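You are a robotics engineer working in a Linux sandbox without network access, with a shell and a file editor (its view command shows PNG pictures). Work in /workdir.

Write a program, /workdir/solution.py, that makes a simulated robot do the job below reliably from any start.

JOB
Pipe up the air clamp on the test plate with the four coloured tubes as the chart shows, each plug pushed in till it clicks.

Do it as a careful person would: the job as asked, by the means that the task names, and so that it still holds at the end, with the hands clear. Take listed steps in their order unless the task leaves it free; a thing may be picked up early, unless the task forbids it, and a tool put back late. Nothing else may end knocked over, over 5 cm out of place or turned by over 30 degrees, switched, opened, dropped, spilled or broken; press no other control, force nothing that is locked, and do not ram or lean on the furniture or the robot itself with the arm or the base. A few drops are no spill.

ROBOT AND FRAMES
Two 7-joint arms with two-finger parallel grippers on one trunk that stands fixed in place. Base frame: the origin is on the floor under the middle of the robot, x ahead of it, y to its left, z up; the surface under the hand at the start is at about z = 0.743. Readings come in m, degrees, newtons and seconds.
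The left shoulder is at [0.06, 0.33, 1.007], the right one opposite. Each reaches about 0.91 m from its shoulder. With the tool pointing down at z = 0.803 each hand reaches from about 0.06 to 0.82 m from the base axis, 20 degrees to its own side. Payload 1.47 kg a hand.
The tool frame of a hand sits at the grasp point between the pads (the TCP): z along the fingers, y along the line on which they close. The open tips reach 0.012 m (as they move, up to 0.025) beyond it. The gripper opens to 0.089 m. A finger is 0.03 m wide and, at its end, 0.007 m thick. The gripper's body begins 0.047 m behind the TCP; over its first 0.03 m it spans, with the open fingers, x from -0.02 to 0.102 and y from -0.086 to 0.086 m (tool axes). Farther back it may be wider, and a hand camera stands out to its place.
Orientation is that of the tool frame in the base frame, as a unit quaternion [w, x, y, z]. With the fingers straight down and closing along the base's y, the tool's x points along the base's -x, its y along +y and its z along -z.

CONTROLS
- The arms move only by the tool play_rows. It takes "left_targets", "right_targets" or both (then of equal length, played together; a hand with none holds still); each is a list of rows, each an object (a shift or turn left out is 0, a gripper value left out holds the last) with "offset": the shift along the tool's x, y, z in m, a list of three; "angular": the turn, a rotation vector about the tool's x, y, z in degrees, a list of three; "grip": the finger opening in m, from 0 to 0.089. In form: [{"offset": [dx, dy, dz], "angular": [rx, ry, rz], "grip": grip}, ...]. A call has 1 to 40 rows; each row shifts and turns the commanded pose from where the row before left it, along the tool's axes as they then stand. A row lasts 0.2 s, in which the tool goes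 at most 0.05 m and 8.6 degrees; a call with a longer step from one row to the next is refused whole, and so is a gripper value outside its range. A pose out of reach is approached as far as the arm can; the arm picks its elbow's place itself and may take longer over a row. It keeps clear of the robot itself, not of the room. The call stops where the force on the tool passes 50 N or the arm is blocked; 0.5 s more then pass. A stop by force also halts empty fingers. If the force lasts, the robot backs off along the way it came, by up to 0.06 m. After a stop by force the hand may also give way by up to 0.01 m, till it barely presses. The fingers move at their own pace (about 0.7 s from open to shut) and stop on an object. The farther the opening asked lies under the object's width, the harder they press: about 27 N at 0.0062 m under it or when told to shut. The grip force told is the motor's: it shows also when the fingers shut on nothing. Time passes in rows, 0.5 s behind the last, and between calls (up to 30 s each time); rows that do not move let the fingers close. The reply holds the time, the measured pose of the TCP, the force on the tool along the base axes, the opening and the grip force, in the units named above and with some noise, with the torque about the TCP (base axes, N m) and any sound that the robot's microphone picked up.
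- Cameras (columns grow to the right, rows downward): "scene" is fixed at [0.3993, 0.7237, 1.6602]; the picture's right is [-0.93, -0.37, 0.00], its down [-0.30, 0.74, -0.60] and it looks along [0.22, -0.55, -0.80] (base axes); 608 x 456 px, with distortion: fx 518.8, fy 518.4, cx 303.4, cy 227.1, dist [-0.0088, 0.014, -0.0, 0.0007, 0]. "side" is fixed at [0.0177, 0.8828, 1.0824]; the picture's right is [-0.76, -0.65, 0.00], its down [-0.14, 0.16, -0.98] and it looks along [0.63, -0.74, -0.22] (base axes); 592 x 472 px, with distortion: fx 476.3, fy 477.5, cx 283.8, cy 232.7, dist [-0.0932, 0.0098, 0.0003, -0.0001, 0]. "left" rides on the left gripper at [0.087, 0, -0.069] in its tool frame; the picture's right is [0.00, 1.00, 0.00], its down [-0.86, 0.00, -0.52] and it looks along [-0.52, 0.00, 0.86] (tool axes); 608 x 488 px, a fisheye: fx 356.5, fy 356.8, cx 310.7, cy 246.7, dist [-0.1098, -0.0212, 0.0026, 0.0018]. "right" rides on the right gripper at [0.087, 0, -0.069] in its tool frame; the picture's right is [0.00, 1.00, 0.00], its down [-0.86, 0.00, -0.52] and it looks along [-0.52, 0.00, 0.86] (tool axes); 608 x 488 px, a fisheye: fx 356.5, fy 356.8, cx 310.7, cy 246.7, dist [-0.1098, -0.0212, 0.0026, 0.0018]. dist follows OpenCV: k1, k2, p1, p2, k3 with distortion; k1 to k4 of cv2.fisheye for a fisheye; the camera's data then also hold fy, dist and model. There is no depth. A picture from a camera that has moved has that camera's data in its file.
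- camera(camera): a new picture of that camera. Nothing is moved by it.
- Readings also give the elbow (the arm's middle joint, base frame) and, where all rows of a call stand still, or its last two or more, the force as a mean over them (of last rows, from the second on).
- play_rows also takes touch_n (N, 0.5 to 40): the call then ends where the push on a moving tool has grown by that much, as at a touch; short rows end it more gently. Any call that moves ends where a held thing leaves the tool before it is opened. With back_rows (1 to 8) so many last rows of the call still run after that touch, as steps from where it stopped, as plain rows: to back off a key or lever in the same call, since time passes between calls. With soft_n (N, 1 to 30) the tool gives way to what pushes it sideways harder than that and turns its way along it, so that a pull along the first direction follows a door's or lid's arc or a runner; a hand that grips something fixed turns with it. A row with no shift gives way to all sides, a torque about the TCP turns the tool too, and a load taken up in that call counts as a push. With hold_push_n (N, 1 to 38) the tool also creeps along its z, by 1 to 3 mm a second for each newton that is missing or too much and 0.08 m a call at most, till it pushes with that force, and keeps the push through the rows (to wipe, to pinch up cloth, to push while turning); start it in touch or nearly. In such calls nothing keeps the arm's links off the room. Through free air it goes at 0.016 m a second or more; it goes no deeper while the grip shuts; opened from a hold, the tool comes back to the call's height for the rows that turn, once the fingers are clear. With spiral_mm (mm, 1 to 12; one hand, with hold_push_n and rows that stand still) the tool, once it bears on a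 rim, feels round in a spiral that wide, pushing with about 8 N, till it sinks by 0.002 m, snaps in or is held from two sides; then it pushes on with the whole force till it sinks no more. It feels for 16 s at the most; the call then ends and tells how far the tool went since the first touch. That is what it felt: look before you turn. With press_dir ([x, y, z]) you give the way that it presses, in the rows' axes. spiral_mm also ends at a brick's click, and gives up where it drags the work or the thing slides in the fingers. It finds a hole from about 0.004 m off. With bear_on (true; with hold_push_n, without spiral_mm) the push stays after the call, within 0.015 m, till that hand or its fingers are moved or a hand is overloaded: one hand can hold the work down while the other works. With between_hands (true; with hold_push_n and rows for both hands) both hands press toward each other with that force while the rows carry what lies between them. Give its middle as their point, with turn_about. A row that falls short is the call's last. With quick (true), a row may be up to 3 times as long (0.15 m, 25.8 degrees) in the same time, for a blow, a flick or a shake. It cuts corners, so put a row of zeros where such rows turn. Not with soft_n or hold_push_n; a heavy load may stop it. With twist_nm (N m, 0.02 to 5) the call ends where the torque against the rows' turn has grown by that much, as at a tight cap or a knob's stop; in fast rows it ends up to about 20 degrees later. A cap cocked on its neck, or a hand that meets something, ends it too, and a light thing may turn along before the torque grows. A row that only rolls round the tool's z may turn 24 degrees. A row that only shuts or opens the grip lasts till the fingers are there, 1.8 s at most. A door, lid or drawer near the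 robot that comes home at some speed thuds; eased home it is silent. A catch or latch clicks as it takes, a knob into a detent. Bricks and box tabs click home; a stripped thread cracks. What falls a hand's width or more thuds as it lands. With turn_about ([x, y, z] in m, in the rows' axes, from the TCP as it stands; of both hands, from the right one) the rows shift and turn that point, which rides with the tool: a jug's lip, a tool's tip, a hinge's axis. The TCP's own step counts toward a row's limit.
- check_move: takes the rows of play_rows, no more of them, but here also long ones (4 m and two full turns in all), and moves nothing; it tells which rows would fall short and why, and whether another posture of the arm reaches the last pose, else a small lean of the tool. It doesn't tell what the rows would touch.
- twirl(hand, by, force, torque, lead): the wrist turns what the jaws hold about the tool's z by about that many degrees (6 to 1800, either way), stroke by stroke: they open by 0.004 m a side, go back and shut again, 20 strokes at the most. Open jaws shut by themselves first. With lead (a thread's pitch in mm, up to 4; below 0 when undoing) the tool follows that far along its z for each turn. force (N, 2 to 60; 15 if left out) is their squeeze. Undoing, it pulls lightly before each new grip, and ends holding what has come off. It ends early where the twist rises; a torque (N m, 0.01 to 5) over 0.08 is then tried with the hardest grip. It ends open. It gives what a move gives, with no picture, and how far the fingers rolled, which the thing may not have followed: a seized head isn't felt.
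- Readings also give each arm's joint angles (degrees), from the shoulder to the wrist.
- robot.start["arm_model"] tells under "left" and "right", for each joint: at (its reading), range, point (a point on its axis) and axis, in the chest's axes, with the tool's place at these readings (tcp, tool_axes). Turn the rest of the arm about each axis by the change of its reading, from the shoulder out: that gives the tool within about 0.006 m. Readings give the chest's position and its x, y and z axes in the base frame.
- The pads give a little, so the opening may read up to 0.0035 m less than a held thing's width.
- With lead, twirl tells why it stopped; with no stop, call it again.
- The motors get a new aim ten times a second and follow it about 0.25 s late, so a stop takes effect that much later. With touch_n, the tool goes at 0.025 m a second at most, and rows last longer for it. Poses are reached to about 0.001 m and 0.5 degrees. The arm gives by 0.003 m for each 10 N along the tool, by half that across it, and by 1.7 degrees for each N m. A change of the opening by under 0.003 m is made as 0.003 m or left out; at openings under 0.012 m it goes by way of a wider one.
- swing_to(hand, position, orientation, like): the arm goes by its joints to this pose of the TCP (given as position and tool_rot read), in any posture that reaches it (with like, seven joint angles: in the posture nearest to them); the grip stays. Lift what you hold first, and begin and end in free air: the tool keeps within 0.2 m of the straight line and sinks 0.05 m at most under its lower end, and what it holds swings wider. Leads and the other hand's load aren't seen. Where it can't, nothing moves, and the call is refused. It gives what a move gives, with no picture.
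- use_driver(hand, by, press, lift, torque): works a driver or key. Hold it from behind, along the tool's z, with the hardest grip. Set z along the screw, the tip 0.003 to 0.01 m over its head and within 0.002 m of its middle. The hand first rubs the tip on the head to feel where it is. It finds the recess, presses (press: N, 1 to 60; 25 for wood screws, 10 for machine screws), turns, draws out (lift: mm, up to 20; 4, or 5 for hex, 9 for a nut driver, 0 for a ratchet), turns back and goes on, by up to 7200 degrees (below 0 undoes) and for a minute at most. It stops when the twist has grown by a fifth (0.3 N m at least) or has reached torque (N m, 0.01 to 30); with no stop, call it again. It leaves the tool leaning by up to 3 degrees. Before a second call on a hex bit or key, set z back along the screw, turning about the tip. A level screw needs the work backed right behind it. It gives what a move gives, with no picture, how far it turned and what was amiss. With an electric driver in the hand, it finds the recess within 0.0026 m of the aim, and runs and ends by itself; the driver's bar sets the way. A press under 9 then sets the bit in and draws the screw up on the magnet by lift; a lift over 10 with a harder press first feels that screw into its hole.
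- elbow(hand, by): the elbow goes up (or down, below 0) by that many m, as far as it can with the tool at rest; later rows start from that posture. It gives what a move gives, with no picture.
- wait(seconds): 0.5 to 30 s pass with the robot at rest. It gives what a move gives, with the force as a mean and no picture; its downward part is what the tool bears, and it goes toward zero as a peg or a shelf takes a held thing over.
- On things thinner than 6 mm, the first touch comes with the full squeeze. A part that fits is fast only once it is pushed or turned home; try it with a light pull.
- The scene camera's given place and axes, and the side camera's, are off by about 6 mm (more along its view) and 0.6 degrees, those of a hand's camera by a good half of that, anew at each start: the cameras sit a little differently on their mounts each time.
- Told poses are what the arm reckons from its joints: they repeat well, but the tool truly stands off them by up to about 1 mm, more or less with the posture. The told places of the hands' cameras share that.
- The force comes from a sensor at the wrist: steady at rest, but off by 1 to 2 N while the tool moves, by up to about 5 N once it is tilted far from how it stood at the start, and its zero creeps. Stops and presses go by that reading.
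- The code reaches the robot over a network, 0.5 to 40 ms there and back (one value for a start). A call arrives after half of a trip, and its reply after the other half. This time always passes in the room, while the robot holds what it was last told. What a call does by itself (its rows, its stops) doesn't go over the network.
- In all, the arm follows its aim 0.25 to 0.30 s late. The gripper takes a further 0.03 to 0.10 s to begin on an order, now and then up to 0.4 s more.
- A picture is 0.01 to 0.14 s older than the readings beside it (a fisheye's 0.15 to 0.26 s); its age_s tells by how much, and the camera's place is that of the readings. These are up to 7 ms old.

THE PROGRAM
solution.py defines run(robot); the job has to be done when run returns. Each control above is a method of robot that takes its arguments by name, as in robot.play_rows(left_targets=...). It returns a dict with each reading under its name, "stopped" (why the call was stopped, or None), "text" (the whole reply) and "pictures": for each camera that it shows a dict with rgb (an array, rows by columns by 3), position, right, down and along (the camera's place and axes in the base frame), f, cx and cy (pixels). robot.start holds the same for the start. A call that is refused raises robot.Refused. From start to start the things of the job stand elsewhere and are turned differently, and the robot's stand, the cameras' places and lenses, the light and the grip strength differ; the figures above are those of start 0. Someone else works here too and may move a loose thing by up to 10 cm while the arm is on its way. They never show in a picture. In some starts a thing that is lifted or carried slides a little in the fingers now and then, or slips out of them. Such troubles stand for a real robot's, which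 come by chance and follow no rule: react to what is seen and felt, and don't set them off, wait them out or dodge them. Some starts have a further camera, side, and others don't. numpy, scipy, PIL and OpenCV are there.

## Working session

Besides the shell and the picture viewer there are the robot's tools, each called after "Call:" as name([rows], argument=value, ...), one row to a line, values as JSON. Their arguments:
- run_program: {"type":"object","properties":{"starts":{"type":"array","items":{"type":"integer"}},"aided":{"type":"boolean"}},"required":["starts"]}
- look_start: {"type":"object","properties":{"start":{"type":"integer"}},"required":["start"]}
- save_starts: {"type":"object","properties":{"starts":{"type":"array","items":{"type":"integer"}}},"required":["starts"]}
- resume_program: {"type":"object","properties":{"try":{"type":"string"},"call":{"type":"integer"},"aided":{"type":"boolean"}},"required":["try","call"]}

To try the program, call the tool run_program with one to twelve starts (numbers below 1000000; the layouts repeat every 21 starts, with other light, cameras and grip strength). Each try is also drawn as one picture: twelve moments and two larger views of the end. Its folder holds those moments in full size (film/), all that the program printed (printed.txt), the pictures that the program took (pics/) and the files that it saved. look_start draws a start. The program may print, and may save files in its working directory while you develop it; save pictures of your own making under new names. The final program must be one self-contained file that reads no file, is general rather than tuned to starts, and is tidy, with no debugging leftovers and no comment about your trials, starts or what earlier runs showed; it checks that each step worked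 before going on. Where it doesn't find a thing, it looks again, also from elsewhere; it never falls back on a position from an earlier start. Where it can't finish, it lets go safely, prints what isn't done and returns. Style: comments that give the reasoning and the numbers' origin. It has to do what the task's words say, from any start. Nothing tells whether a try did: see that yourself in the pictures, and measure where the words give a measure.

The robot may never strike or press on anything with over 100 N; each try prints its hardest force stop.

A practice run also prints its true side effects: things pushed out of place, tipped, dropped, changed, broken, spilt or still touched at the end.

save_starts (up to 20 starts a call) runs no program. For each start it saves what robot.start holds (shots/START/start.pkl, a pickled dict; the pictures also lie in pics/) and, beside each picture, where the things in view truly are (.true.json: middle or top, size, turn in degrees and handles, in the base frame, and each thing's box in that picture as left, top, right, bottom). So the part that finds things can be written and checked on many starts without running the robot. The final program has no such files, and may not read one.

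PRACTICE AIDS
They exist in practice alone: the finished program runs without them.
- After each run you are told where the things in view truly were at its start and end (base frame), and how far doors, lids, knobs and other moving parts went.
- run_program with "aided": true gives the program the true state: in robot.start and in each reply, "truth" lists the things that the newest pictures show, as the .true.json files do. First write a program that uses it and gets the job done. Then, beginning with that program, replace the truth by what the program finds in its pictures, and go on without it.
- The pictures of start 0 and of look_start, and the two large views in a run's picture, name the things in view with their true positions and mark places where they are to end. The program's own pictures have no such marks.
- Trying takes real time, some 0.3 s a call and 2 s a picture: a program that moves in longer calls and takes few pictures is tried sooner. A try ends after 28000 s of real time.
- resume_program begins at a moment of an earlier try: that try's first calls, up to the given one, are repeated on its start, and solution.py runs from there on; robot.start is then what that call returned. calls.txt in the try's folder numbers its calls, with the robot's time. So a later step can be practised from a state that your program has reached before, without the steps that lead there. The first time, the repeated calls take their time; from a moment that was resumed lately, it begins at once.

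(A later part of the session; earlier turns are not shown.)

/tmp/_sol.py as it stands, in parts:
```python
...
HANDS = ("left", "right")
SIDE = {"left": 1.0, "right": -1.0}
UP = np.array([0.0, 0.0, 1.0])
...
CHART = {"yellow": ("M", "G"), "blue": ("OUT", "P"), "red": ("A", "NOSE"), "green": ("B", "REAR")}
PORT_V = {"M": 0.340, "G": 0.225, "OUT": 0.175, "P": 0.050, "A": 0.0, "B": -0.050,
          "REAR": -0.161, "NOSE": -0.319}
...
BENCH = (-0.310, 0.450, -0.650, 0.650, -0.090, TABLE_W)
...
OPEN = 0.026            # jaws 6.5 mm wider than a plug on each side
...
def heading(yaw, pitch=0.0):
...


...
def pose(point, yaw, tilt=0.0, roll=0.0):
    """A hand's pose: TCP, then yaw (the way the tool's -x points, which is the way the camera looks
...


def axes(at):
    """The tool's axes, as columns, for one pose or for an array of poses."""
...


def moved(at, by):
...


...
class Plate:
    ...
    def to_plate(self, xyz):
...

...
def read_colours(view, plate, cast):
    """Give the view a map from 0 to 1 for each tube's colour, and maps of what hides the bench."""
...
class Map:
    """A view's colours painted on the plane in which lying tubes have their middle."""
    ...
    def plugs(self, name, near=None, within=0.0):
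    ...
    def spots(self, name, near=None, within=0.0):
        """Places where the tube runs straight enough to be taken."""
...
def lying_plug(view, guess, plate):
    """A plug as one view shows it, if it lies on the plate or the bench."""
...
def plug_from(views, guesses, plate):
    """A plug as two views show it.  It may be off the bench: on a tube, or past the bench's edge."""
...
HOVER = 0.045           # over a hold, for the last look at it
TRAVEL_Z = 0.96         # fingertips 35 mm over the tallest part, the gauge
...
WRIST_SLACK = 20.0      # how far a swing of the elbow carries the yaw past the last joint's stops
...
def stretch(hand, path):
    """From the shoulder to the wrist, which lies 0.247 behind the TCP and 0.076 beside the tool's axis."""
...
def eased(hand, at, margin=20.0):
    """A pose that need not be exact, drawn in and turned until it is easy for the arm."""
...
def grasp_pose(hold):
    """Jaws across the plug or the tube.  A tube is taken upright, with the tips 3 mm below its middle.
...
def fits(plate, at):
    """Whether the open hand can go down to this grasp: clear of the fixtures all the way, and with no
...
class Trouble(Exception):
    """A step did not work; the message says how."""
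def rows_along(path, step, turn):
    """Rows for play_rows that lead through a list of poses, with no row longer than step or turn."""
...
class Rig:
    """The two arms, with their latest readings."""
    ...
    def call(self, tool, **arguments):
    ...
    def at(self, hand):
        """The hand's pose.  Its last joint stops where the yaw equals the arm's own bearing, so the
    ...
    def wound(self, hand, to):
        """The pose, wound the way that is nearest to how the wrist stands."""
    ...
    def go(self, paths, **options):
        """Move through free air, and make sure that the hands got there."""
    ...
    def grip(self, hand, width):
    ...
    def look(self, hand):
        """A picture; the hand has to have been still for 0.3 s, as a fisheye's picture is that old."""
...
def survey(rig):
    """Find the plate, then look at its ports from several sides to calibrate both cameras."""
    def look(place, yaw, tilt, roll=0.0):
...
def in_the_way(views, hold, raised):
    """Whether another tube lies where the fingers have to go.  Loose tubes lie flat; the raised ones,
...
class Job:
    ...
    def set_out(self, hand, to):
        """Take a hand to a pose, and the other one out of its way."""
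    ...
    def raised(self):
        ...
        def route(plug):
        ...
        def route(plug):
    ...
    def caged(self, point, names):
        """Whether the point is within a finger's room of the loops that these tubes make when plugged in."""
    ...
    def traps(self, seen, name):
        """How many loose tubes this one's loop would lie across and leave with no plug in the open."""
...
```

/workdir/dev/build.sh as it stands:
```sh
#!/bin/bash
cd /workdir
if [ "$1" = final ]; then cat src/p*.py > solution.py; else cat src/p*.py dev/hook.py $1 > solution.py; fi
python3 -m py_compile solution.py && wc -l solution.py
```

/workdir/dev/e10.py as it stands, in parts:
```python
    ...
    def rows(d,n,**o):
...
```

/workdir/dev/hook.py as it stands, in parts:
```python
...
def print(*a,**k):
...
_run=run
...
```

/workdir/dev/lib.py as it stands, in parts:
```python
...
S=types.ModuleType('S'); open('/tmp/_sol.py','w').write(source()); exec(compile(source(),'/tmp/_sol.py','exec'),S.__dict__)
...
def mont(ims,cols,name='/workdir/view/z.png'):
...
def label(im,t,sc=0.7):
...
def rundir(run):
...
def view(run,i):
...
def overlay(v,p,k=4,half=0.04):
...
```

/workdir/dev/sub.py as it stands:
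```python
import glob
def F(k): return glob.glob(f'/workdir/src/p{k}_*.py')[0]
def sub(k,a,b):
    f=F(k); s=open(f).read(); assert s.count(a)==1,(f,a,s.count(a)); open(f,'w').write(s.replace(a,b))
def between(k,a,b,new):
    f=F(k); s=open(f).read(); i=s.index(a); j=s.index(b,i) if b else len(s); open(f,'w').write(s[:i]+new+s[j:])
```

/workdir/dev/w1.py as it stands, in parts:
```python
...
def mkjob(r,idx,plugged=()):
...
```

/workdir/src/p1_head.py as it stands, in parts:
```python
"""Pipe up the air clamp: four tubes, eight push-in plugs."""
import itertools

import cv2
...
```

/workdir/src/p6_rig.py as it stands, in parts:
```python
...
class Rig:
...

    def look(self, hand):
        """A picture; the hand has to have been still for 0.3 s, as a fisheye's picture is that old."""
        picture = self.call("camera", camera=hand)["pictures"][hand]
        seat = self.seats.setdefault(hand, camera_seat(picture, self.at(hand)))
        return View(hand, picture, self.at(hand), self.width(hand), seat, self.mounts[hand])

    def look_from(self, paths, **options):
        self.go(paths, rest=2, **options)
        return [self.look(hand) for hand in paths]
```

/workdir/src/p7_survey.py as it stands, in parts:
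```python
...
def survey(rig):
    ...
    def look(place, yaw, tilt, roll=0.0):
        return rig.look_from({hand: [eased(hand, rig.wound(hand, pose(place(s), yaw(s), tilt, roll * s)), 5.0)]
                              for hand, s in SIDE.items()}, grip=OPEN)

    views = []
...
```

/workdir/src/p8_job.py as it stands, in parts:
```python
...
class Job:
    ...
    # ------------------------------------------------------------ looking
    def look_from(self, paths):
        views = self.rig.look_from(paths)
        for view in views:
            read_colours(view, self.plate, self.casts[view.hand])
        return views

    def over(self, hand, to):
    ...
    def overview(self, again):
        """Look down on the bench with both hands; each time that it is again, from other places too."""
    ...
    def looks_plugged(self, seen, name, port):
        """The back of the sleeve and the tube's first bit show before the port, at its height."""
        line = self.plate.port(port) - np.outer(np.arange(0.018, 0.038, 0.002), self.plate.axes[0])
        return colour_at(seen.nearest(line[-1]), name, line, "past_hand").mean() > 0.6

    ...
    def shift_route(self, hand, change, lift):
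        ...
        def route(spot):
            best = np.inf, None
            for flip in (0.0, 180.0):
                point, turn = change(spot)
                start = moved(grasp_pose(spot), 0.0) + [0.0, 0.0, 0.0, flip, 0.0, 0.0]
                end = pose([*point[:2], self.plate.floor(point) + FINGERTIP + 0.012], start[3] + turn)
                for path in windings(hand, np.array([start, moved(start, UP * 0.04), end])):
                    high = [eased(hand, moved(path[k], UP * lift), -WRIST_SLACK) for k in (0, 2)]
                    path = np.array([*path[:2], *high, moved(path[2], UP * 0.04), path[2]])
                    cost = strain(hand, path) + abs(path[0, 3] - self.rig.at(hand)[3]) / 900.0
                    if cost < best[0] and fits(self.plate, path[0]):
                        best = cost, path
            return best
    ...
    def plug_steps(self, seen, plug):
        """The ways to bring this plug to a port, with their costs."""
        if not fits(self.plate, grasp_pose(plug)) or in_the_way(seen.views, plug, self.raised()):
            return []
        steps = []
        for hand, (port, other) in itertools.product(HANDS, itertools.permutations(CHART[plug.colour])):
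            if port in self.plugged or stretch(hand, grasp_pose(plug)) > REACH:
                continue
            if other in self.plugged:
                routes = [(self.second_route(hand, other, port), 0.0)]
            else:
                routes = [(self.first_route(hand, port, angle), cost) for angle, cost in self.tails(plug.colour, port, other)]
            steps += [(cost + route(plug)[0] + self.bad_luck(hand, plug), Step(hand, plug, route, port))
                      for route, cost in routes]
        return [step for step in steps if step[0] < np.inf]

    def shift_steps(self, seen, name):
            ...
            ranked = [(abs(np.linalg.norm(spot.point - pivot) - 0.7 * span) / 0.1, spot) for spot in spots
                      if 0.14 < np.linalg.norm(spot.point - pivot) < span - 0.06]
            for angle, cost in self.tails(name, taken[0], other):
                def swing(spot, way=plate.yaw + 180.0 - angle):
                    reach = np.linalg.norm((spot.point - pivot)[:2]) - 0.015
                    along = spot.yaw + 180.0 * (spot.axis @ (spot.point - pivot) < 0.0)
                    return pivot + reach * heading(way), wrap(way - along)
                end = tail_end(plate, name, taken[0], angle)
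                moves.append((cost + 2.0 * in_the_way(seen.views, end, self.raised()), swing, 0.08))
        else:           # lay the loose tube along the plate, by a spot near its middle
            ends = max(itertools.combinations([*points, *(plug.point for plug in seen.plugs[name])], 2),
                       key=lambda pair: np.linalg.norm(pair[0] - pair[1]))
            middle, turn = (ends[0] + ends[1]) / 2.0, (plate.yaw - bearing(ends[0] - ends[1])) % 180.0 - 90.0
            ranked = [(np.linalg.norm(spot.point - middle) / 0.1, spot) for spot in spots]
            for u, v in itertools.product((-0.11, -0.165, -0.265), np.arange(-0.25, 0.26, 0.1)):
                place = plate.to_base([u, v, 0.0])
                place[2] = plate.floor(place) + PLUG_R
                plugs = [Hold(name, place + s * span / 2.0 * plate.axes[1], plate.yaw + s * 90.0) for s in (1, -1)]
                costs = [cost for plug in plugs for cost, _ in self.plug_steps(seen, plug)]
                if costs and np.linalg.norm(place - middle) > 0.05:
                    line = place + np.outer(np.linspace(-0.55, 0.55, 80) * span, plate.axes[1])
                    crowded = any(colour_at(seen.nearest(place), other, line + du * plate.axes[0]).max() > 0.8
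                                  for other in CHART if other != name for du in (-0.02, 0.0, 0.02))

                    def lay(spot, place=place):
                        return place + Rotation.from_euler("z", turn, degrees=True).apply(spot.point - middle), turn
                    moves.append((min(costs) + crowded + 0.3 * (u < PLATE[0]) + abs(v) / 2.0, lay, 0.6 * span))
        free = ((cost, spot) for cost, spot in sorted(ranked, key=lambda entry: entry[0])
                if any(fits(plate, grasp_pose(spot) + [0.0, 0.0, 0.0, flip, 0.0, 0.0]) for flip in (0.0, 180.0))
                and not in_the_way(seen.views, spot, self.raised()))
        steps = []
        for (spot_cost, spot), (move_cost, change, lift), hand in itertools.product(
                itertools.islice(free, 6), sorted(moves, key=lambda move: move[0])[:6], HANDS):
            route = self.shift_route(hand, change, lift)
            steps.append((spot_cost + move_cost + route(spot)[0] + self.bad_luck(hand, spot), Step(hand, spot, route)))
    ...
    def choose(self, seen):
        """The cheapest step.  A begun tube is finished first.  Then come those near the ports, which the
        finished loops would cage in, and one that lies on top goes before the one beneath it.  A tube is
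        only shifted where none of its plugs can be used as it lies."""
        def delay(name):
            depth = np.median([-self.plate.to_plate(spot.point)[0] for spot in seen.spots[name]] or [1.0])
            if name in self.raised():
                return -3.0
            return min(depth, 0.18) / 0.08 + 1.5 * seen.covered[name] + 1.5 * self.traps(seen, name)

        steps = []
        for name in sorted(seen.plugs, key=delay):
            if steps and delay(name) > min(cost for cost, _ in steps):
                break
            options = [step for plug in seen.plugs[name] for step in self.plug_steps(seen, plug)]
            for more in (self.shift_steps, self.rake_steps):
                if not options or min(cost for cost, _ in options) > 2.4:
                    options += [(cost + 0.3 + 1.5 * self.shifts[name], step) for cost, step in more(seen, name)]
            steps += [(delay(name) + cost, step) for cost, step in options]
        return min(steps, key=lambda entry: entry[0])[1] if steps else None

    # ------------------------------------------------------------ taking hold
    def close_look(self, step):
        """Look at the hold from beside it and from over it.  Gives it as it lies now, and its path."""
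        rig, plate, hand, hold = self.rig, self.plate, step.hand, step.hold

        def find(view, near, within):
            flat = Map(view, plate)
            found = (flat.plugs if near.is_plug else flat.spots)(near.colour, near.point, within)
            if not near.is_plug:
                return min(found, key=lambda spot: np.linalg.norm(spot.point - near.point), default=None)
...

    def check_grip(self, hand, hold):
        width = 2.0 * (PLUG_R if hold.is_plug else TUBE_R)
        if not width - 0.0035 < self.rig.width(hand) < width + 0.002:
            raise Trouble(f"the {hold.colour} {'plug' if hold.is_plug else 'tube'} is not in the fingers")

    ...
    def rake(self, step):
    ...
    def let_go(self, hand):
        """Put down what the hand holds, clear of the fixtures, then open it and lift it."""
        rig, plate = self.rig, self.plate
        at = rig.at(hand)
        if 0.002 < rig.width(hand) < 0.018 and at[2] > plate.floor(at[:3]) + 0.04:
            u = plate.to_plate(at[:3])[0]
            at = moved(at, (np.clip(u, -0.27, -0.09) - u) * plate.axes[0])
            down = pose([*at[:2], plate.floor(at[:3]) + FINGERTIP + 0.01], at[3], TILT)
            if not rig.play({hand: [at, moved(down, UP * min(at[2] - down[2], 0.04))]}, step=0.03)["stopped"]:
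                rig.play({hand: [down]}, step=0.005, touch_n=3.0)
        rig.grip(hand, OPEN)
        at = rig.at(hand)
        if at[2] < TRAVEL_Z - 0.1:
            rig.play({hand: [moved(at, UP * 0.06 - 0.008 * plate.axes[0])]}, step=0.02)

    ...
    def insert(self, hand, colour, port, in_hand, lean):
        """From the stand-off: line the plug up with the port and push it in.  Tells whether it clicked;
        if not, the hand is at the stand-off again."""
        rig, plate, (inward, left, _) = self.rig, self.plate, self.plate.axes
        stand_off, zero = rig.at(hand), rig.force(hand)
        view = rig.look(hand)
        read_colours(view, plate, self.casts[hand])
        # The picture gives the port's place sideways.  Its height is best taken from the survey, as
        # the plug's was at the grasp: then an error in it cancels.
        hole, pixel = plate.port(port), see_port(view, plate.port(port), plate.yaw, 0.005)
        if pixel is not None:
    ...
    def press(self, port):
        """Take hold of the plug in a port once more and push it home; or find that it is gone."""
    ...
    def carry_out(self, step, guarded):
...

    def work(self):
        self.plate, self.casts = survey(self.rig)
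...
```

View /workdir/view/z.png

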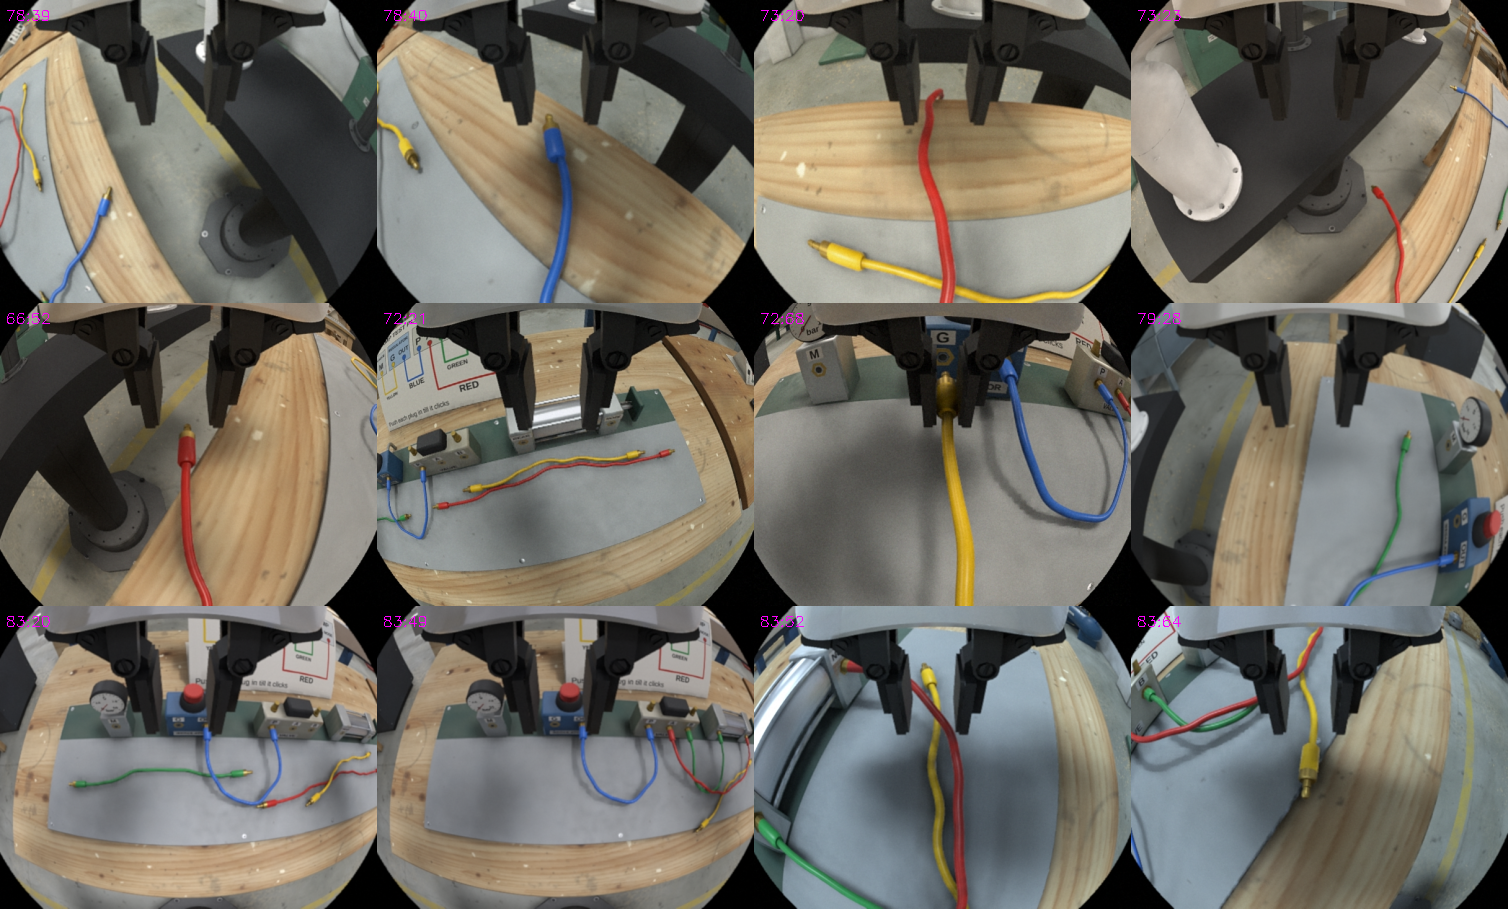

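```bash
cd /workdir; f(){ awk -v a="$2" -v b="$3" '/\[pic /{p=$2} p>=a&&p<=b' runs/019_start$1/dbg.txt | sed 's/J\[[^]]*\]//g; s/; the commanded.*//' | cut -c1-220; }; f 79 29 29; cd dev; cat > a.py <<'E'
from w1 import *
r='019_start78'
job,V=mkjob(r,[39,40]); pl=job.plate
for v in V: print([ (t['name'],t['middle']) for t in v.truth if 'blue plug' in t['name']])
g=[S.Map(v,pl).plugs('blue',np.array([0.392,-0.15,0.746]),0.05)[0] for v in V]
L=[S.lying_plug(v,x,pl) for v,x in zip(V,g)]
for l in L: print(l,l.yaw,l.quality)
p=S.plug_from(V,g,pl); print(p,p.yaw,p.pitch,p.quality)
ims=[overlay(v,l) for v,l in zip(V,L)]+[overlay(v,p) for v in V]
ims+=[cv2.resize(view('019_start79',i).rgb[::-1,::-1],(374,300)) for i in (26,29,30,31)]
mont(ims,4)
E
python3 a.py
```

```text
   [pic 29 left  t=179.4]
hold green tube at [0.635 0.264 0.749] 98 0 0.93
   t180.5 play l [0.6357, 0.2632, 0.7904, 97.5, 0.2, -0.1] w0.0260 F[0.0, -0.2, 0.4]   
   t181.2 play l [0.6352, 0.2639, 0.7833, 97.9, -0.2, 0.1] w0.0260 F[0.1, -0.5, 0.7]   
   t182.0 play l [0.6338, 0.2634, 0.782, 97.9, -0.2, 0.2] w0.0260 F[0.0, 0.0, 0.1]   
   t182.7 play l [0.6355, 0.2637, 0.7826, 97.3, -0.2, 0.2] w0.0260 F[-0.1, -0.3, 0.1]   
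   t185.3 play l [0.6356, 0.2637, 0.7708, 97.5, 0.2, -0.2] w0.0260 F[0.1, 0.0, 0.5]  stopped in row 10 (left hand): the force on the tool changed by as much as was a 
   t186.3 play l [0.6356, 0.2636, 0.7708, 97.5, 0.2, -0.2] w0.0055 F[0.0, -0.3, 0.3]   
   t187.4 play l [0.6345, 0.2638, 0.8103, 97.6, 0.3, 0.2] w0.0055 F[-0.2, -0.1, -0.3]   
   t192.3 play l [0.5501, 0.0431, 0.7832, 109.9, -0.2, -0.3] w0.0055 F[0.1, -0.2, 0.2]   
   t193.3 play l [0.5501, 0.0431, 0.7832, 109.9, -0.2, -0.3] w0.0255 F[0.0, -0.3, 0.1]   
   t194.8 play l [0.5418, 0.0436, 0.8429, 109.9, -0.2, -0.3] w0.0255 F[-0.2, -0.1, -0.1]   
   t199.3 play l [0.6093, 0.1998, 1.0395, 0.2, -7.9, -0.1] w0.0255 F[0.5, -0.5, 0.1]  r [0.6094, -0.2, 1.0396, 360.0, -8.1, -0.2] w0.0260 F[0.1, -0.4, 0.3]   ['heard: thud']Traceback (most recent call last):
  File "/workdir/dev/a.py", line 4, in <module>
    for v in V: print([ (t['name'],t['middle']) for t in v.truth if 'blue plug' in t['name']])
                                   ~^^^^^^^^^^
KeyError: 'middle'
```

View /workdir/view/z.png

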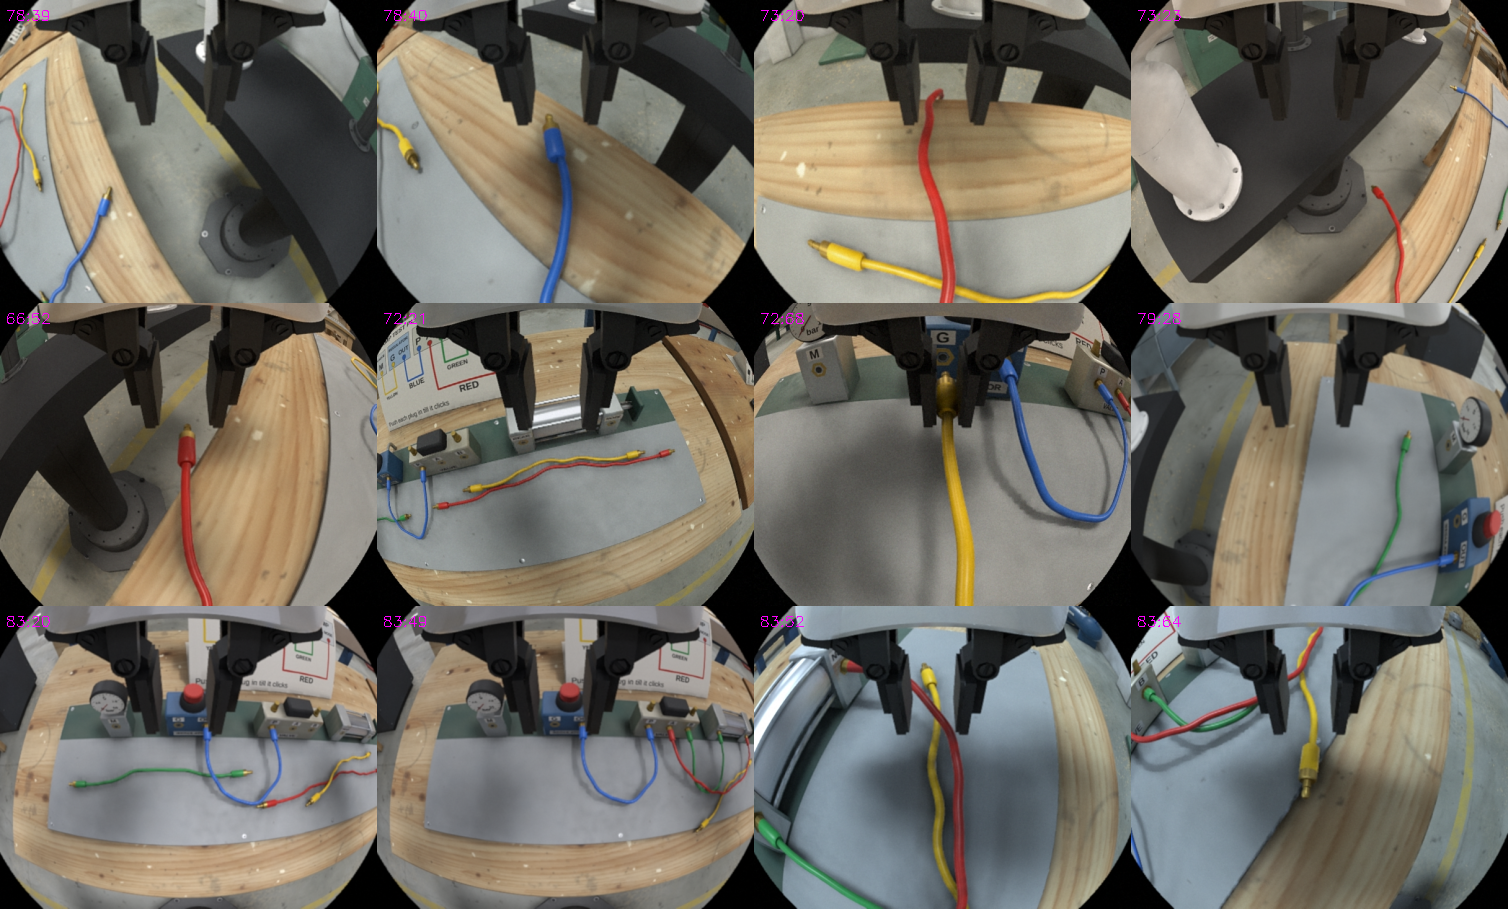

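```bash
cd /workdir/dev; sed -i "s/(t\['name'\],t\['middle'\])/{k:x for k,x in t.items() if 'box' not in k}/" a.py; python3 a.py | cut -c1-500
```

```text
[{'name': 'blue plug', 'centre': [0.652, 0.025, 0.79], 'size': [0.013, 0.013, 0.042], 'yaw': -87.0, 'tilt': 91, 'foot_top_z': [0.782, 0.798]}, {'name': 'blue plug', 'centre': [0.387, -0.146, 0.747], 'size': [0.013, 0.013, 0.042], 'yaw': 140.0, 'tilt': 90, 'foot_top_z': [0.739, 0.754]}]
[{'name': 'blue plug', 'centre': [0.652, 0.025, 0.79], 'size': [0.013, 0.013, 0.042], 'yaw': -87.0, 'tilt': 91, 'foot_top_z': [0.782, 0.798]}, {'name': 'blue plug', 'centre': [0.385, -0.144, 0.747], 'size': [0.013, 0.013, 0.042], 'yaw': 143.0, 'tilt': 90, 'foot_top_z': [0.738, 0.755]}]
blue plug at [ 0.385 -0.141  0.746] 222.60708725041383 0.744336395528685
blue plug at [ 0.387 -0.145  0.746] 236.35332091293628 0.876588982260419
blue plug at [ 0.386 -0.145  0.741] 232.72852958850626 -11.525071963257561 0.6697752258272796
```

View /workdir/view/z.png

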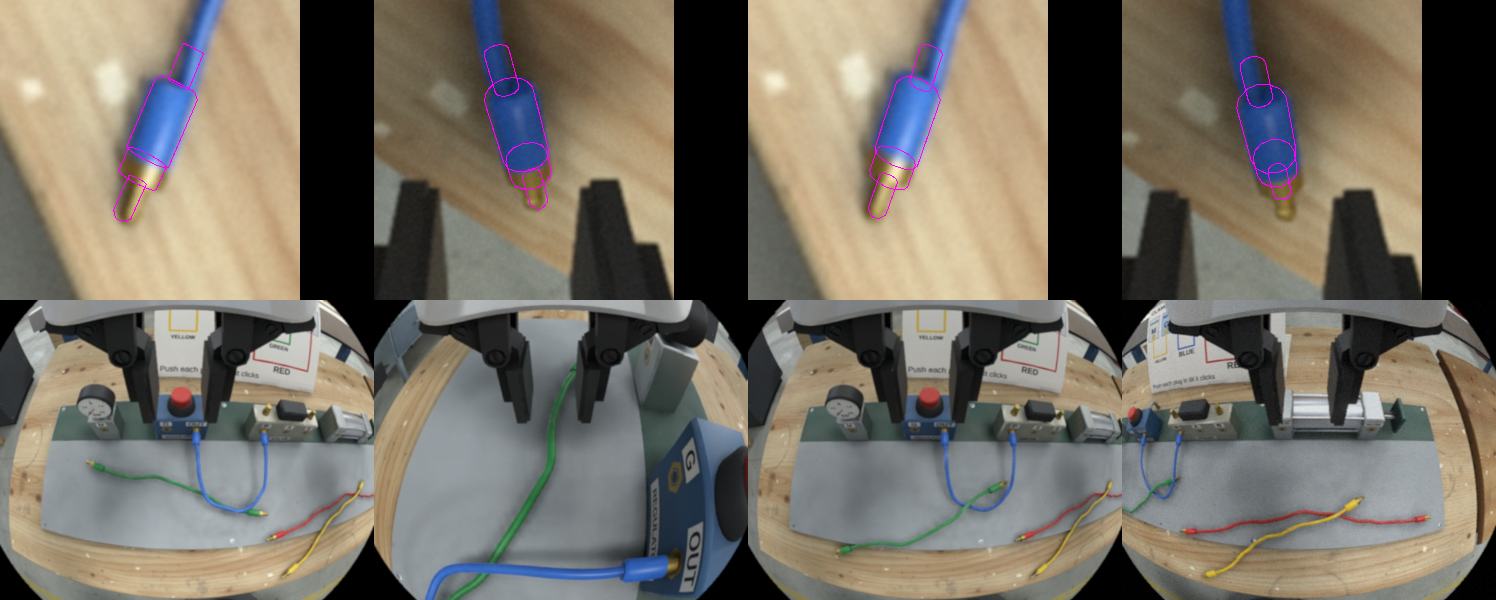

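```bash
cd /workdir/dev; cat > ed.py <<'E'
from sub import *
between(8,"    def close_look","    def check_grip",'''    def path_for(self, step, hold):
        """The step's path from this hold on, or None if the hand cannot take it so."""
        cost, path = step.route(hold)
        return path if cost < np.inf and fits(self.plate, path[0]) else None

    def find_again(self, step, views, near, within):
        """The step's hold as the last of the views shows it.  On a tube, a spot close by will do."""
        flat = Map(views[-1], self.plate)
        if near.is_plug:
            found = [lying_plug(views[-1], guess, self.plate) for guess in flat.plugs(near.colour, near.point, within)]
            found = [plug for plug in found if plug.quality > 0.62][:1]
        else:
            found = sorted(flat.spots(near.colour, near.point, within),
                           key=lambda spot: np.linalg.norm(spot.point - near.point))[:7]
            found = [spot for spot in found if self.path_for(step, spot) is not None
                     and not in_the_way(views, spot, self.raised())]
        if not found:
            raise Trouble(f"the {step.hold} is gone, or there is no room beside it")
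        return found[0]

    def close_look(self, step):
        """Look at the hold from beside it and from over it.  Gives it as it lies now, and its path."""
        rig, plate, hand = self.rig, self.plate, step.hand

        def path_for(hold):
            path = self.path_for(step, hold)
            if path is None:
                raise Trouble(f"the {hold} cannot be taken as it lies")
            return path

        # Seen from 0.11 to one side, the hold's height and slope show; the side nearer the arm is easier.
        yaw = path_for(step.hold)[0, 3]
        sides = [pose([*(step.hold.point + s * 0.11 * heading(yaw + 90.0))[:2], TRAVEL_Z - 0.02], yaw) for s in (1, -1)]
        self.set_out(hand, eased(hand, min(sides, key=lambda at: stretch(hand, at) + plate.to_plate(at[:3])[0]), -10.0))
        views = [self.look(hand)]
        first = self.find_again(step, views, step.hold, 0.13)      # someone may have moved it by 0.1
        hover = moved(path_for(first)[0], UP * HOVER)
        views += self.look_from({hand: [eased(hand, moved(hover, UP * 0.11), -WRIST_SLACK), hover]})
        hold = self.find_again(step, views, first, 0.05)
        if hold.is_plug:
            # Two views give the height to 1 mm and the slope to 2 degrees.  If the plug lies flat, or
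            # they disagree because it is still creeping over the bench, the bench gives them better.
            both = plug_from(views, [first, hold], plate)
            if both.quality < 0.68 and hold.quality < 0.8:
                raise Trouble(f"the two looks at the {hold} disagree")
            if both.quality >= 0.68 and (abs(both.point[2] - hold.point[2]) > 0.0025 or abs(both.pitch) > 4.5):
                hold = both
            if in_the_way(views, hold, self.raised()):
                raise Trouble(f"another tube is too near the {hold}")
        return hold, path_for(hold)

''')
sub(8,'''    def look_from(self, paths):
        views = self.rig.look_from(paths)
        for view in views:
            read_colours(view, self.plate, self.casts[view.hand])
        return views
''','''    def look(self, hand):
        view = self.rig.look(hand)
        read_colours(view, self.plate, self.casts[hand])
        return view

    def look_from(self, paths):
        self.rig.go(paths, rest=2)
        return [self.look(hand) for hand in paths]
''')
sub(8,'''        view = rig.look(hand)
        read_colours(view, plate, self.casts[hand])
        # The picture gives''','''        view = self.look(hand)
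        # The picture gives''')
sub(6,'''
    def look_from(self, paths, **options):
        self.go(paths, rest=2, **options)
        return [self.look(hand) for hand in paths]
''','')
sub(7,'''        return rig.look_from({hand: [eased(hand, rig.wound(hand, pose(place(s), yaw(s), tilt, roll * s)), 5.0)]
                              for hand, s in SIDE.items()}, grip=OPEN)
''','''        rig.go({hand: [eased(hand, rig.wound(hand, pose(place(s), yaw(s), tilt, roll * s)), 5.0)]
                for hand, s in SIDE.items()}, grip=OPEN, rest=2)
        return [rig.look(hand) for hand in HANDS]
''')
sub(8,'''        """The back of the sleeve and the tube's first bit show before the port, at its height."""''',
'''        """Where no finger hides them, the back of the sleeve and the tube's first bit show before the port."""''')
sub(8,'''line, "past_hand").mean() > 0.6''','''line, "past_hand", witnesses=0).mean() > 0.6''')
sub(8,'''        if not fits(self.plate, grasp_pose(plug)) or in_the_way(seen.views, plug, self.raised()):
            return []
''','''        hangs = self.plate.to_plate(plug.point)[0] < BENCH[0] - 0.027      # past the edge by more than its sleeve
        if hangs or not fits(self.plate, grasp_pose(plug)) or in_the_way(seen.views, plug, self.raised()):
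            return []
''')
sub(8,"moved(path[k], UP * lift)","moved(path[k], lift)")
sub(8,"swing, 0.08))","swing, UP * 0.11 + 0.025 * plate.axes[0]))")
sub(8,"lay, 0.6 * span))","lay, UP * 0.6 * span))")
sub(8,"for other in CHART if other != name for du in (-0.02, 0.0, 0.02))\n","for other in CHART if other != name for du in (-0.02, 0.0, 0.02))\n                    crowded += any(self.caged(point, self.raised()) for point in line)\n")
sub(8,"1.5 * self.traps(seen, name)","3.0 * self.traps(seen, name)")
sub(8,"cost + 0.3 + 1.5 * self.shifts[name]","cost + 0.3 + self.shifts[name]")
sub(8,"np.clip(u, -0.27, -0.09)","np.clip(u, -0.27, -0.07)")
E
python3 ed.py && ./build.sh; cat > a.py <<'E'
from w1 import *
import re
ims=[]
for s in (63,66,67,70,72,78,79,83):
    r=f'019_start{s}'; L=open(rundir(r)+'/dbg.txt').read().split('\n'); p=0
    for i,l in enumerate(L):
        m=re.search(r'\[pic (\d+)',l)
        if m: p=int(m[1])
        if 'hand: red plug' in l: break
    port=l.split()[-1]
    v=view(r,p+3); print(s,l[:5],port,'standoff yaw',v.at[3].round(), 'grasp',view(r,p+2).at[3].round())
    ims+=[label(cv2.resize(view(r,k).rgb[::-1,::-1],None,fx=.62,fy=.62,interpolation=cv2.INTER_AREA),f'{s}:{k}') for k in (p+5,)]
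mont(ims,4)
E
python3 a.py
```

```text
1477 solution.py
63 right NOSE standoff yaw 360.0 grasp 266.0
66 right NOSE standoff yaw 359.0 grasp 283.0
67 right A standoff yaw 360.0 grasp 263.0
70 right NOSE standoff yaw 0.0 grasp 264.0
72 right A standoff yaw 360.0 grasp 262.0
78 right A standoff yaw 360.0 grasp 278.0
79 right A standoff yaw 360.0 grasp 269.0
83 right A standoff yaw 360.0 grasp 291.0
```

View /workdir/view/z.png

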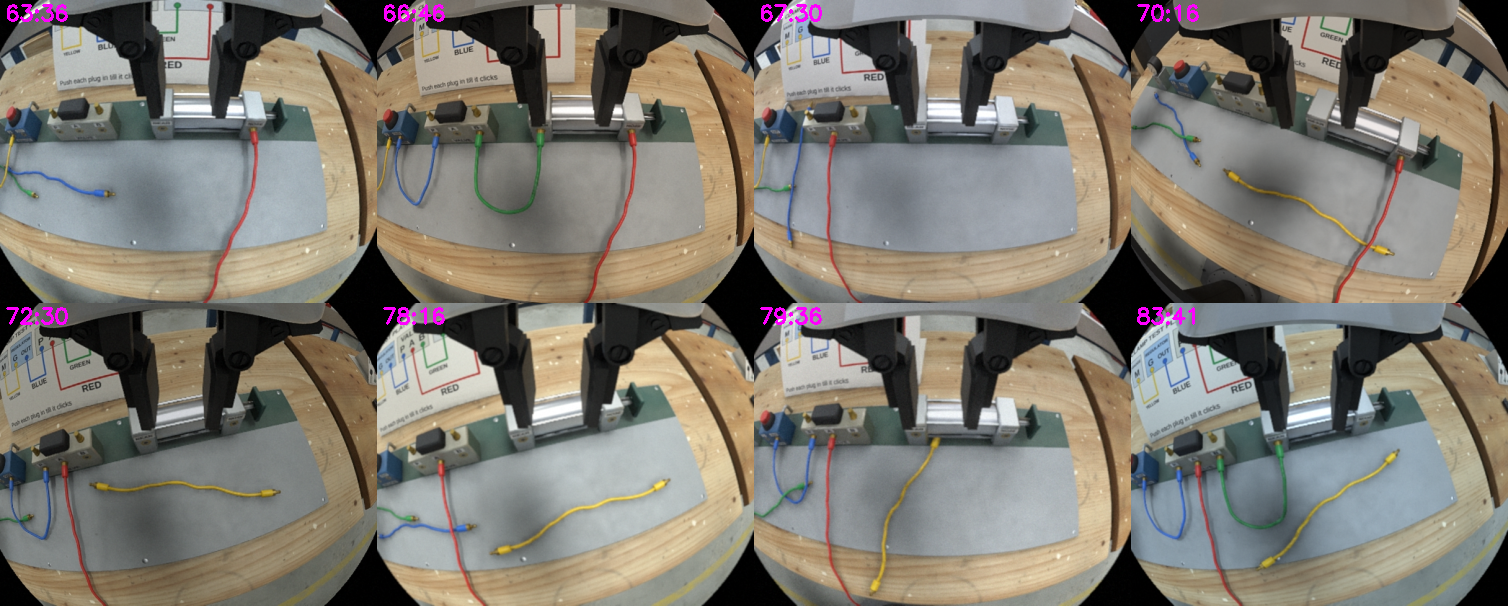

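```bash
cd /workdir/dev; cat > ed.py <<'E'
from sub import *
between(8,"    def work(self):",None,'''    def attempt(self, step, seen):
        name = step.hold.colour
        print(f"{step.hand} hand: {step.hold} to {step.port or 'a better place'}")
        near_fixtures = any(self.plate.to_plate(spot.point)[0] > -0.012 for spot in seen.spots[name])
        try:
            if step.route:
                self.carry_out(step, name not in self.raised() and (seen.covered[name] or near_fixtures))
            else:
                self.rake(step)
        except Trouble as trouble:
            print("  that failed:", trouble)
            self.failures.append((step.hand, step.hold))
            self.let_go(step.hand)

    def work(self):
        """Look, do the best next step, and look again, until the last look shows all plugs in."""
        self.plate, self.casts = survey(self.rig)
        again = 0
        for _ in range(70):     # eight steps would do if all lay well and nothing slipped
            try:
                seen = self.overview(again)
                if len(self.plugged - self.doubted) == len(PORT_V):
                    return
                step = None if self.doubted else self.choose(seen)
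                again = 0 if step or self.doubted else again + 1
                for port in sorted(self.doubted):
                    self.press(port)
                if step:
                    self.attempt(step, seen)
            except Trouble as trouble:
                print("  that failed:", trouble)
                again += 1
            if again > 4:
                raise Trouble("no tube that is left can be seen and reached")

    def stand_clear(self):
        for hand in HANDS:
            if self.plate:
                self.let_go(hand)


def run(robot):
    job = Job(robot)
    try:
        job.work()
    except Trouble as trouble:
        print("stopped:", trouble)
    missing = sorted(set(PORT_V) - job.plugged | job.doubted)
    if not missing:
        print("done: all eight plugs clicked in")
        return
    print("not done: no plug is known to be home in", ", ".join(missing))
    for hand in HANDS if job.plate else ():
        with contextlib.suppress(Trouble):
            job.let_go(hand)
''')
between(8,"\n    def stand_clear","\n\ndef run","")
sub(1,"import itertools\n","import contextlib\nimport itertools\n")
E
python3 ed.py; cat > e11.py <<'E'


# ---- drop stress test
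_N={}
_carry=Job.carry_out; _go=Rig.go; _ARM=[None]
def _carry2(self,step,guarded):
    rng=np.random.default_rng(int(self.rig.now['t']*1000))
    name=step.hold.colour; kind='shift' if not step.port else 'second' if name in self.raised() else 'first'
    n=_N.get((name,kind),0)
    want={'first':2 if name=='red' else 1,'second':1 if name=='red' else rng.random()<0.3,'shift':name not in self.raised() and rng.random()<0.5}[kind]
    _ARM[0]=(name,kind,1.0 if (name,kind,n)==('red','first',0) else rng.uniform(0.15,1.0)) if n<want else None
    try: _carry(self,step,guarded)
    finally: _ARM[0]=None
def _go2(self,paths,**o):
    if _ARM[0] and o.get('turn')==7.0:
        name,kind,f=_ARM[0]; _ARM[0]=None; _N[name,kind]=_N.get((name,kind),0)+1
        (hand,path),=paths.items(); rows=rows_along([self.at(hand),*path],0.03,7.0); rows=rows[:max(1,int(f*len(rows)))]
        rows[-1]['grip']=0.022
        for k in range(0,len(rows),40):
            r=self.call('play_rows',**{hand+'_targets':rows[k:k+40]})
            if r['stopped']: break
        print('DROP',name,kind,round(f,2),self.at(hand).round(2))
        self.grip(hand,0.0) if False else None
        raise Trouble('dropped')
    return _go(self,paths,**o)
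Job.carry_out=_carry2; Rig.go=_go2
def run(robot):
    import traceback,builtins
    try: _run(robot)
    except Exception:
        print(traceback.format_exc())
    builtins.print(''.join(l for l in open('dbg.txt') if l.startswith(('done','not done','stopped','Trace','pressing')))[-600:])
E
./build.sh dev/e11.py; tail -60 ../src/p8_job.py | head -5
```

```text
1521 solution.py
            self.let_go(hand)
        elif any(self.insert(hand, hold.colour, step.port, in_hand, lean) for _ in range(2)):
            self.plugged.add(step.port)
            self.pressed.discard(step.port)
            self.leave(hand)
```

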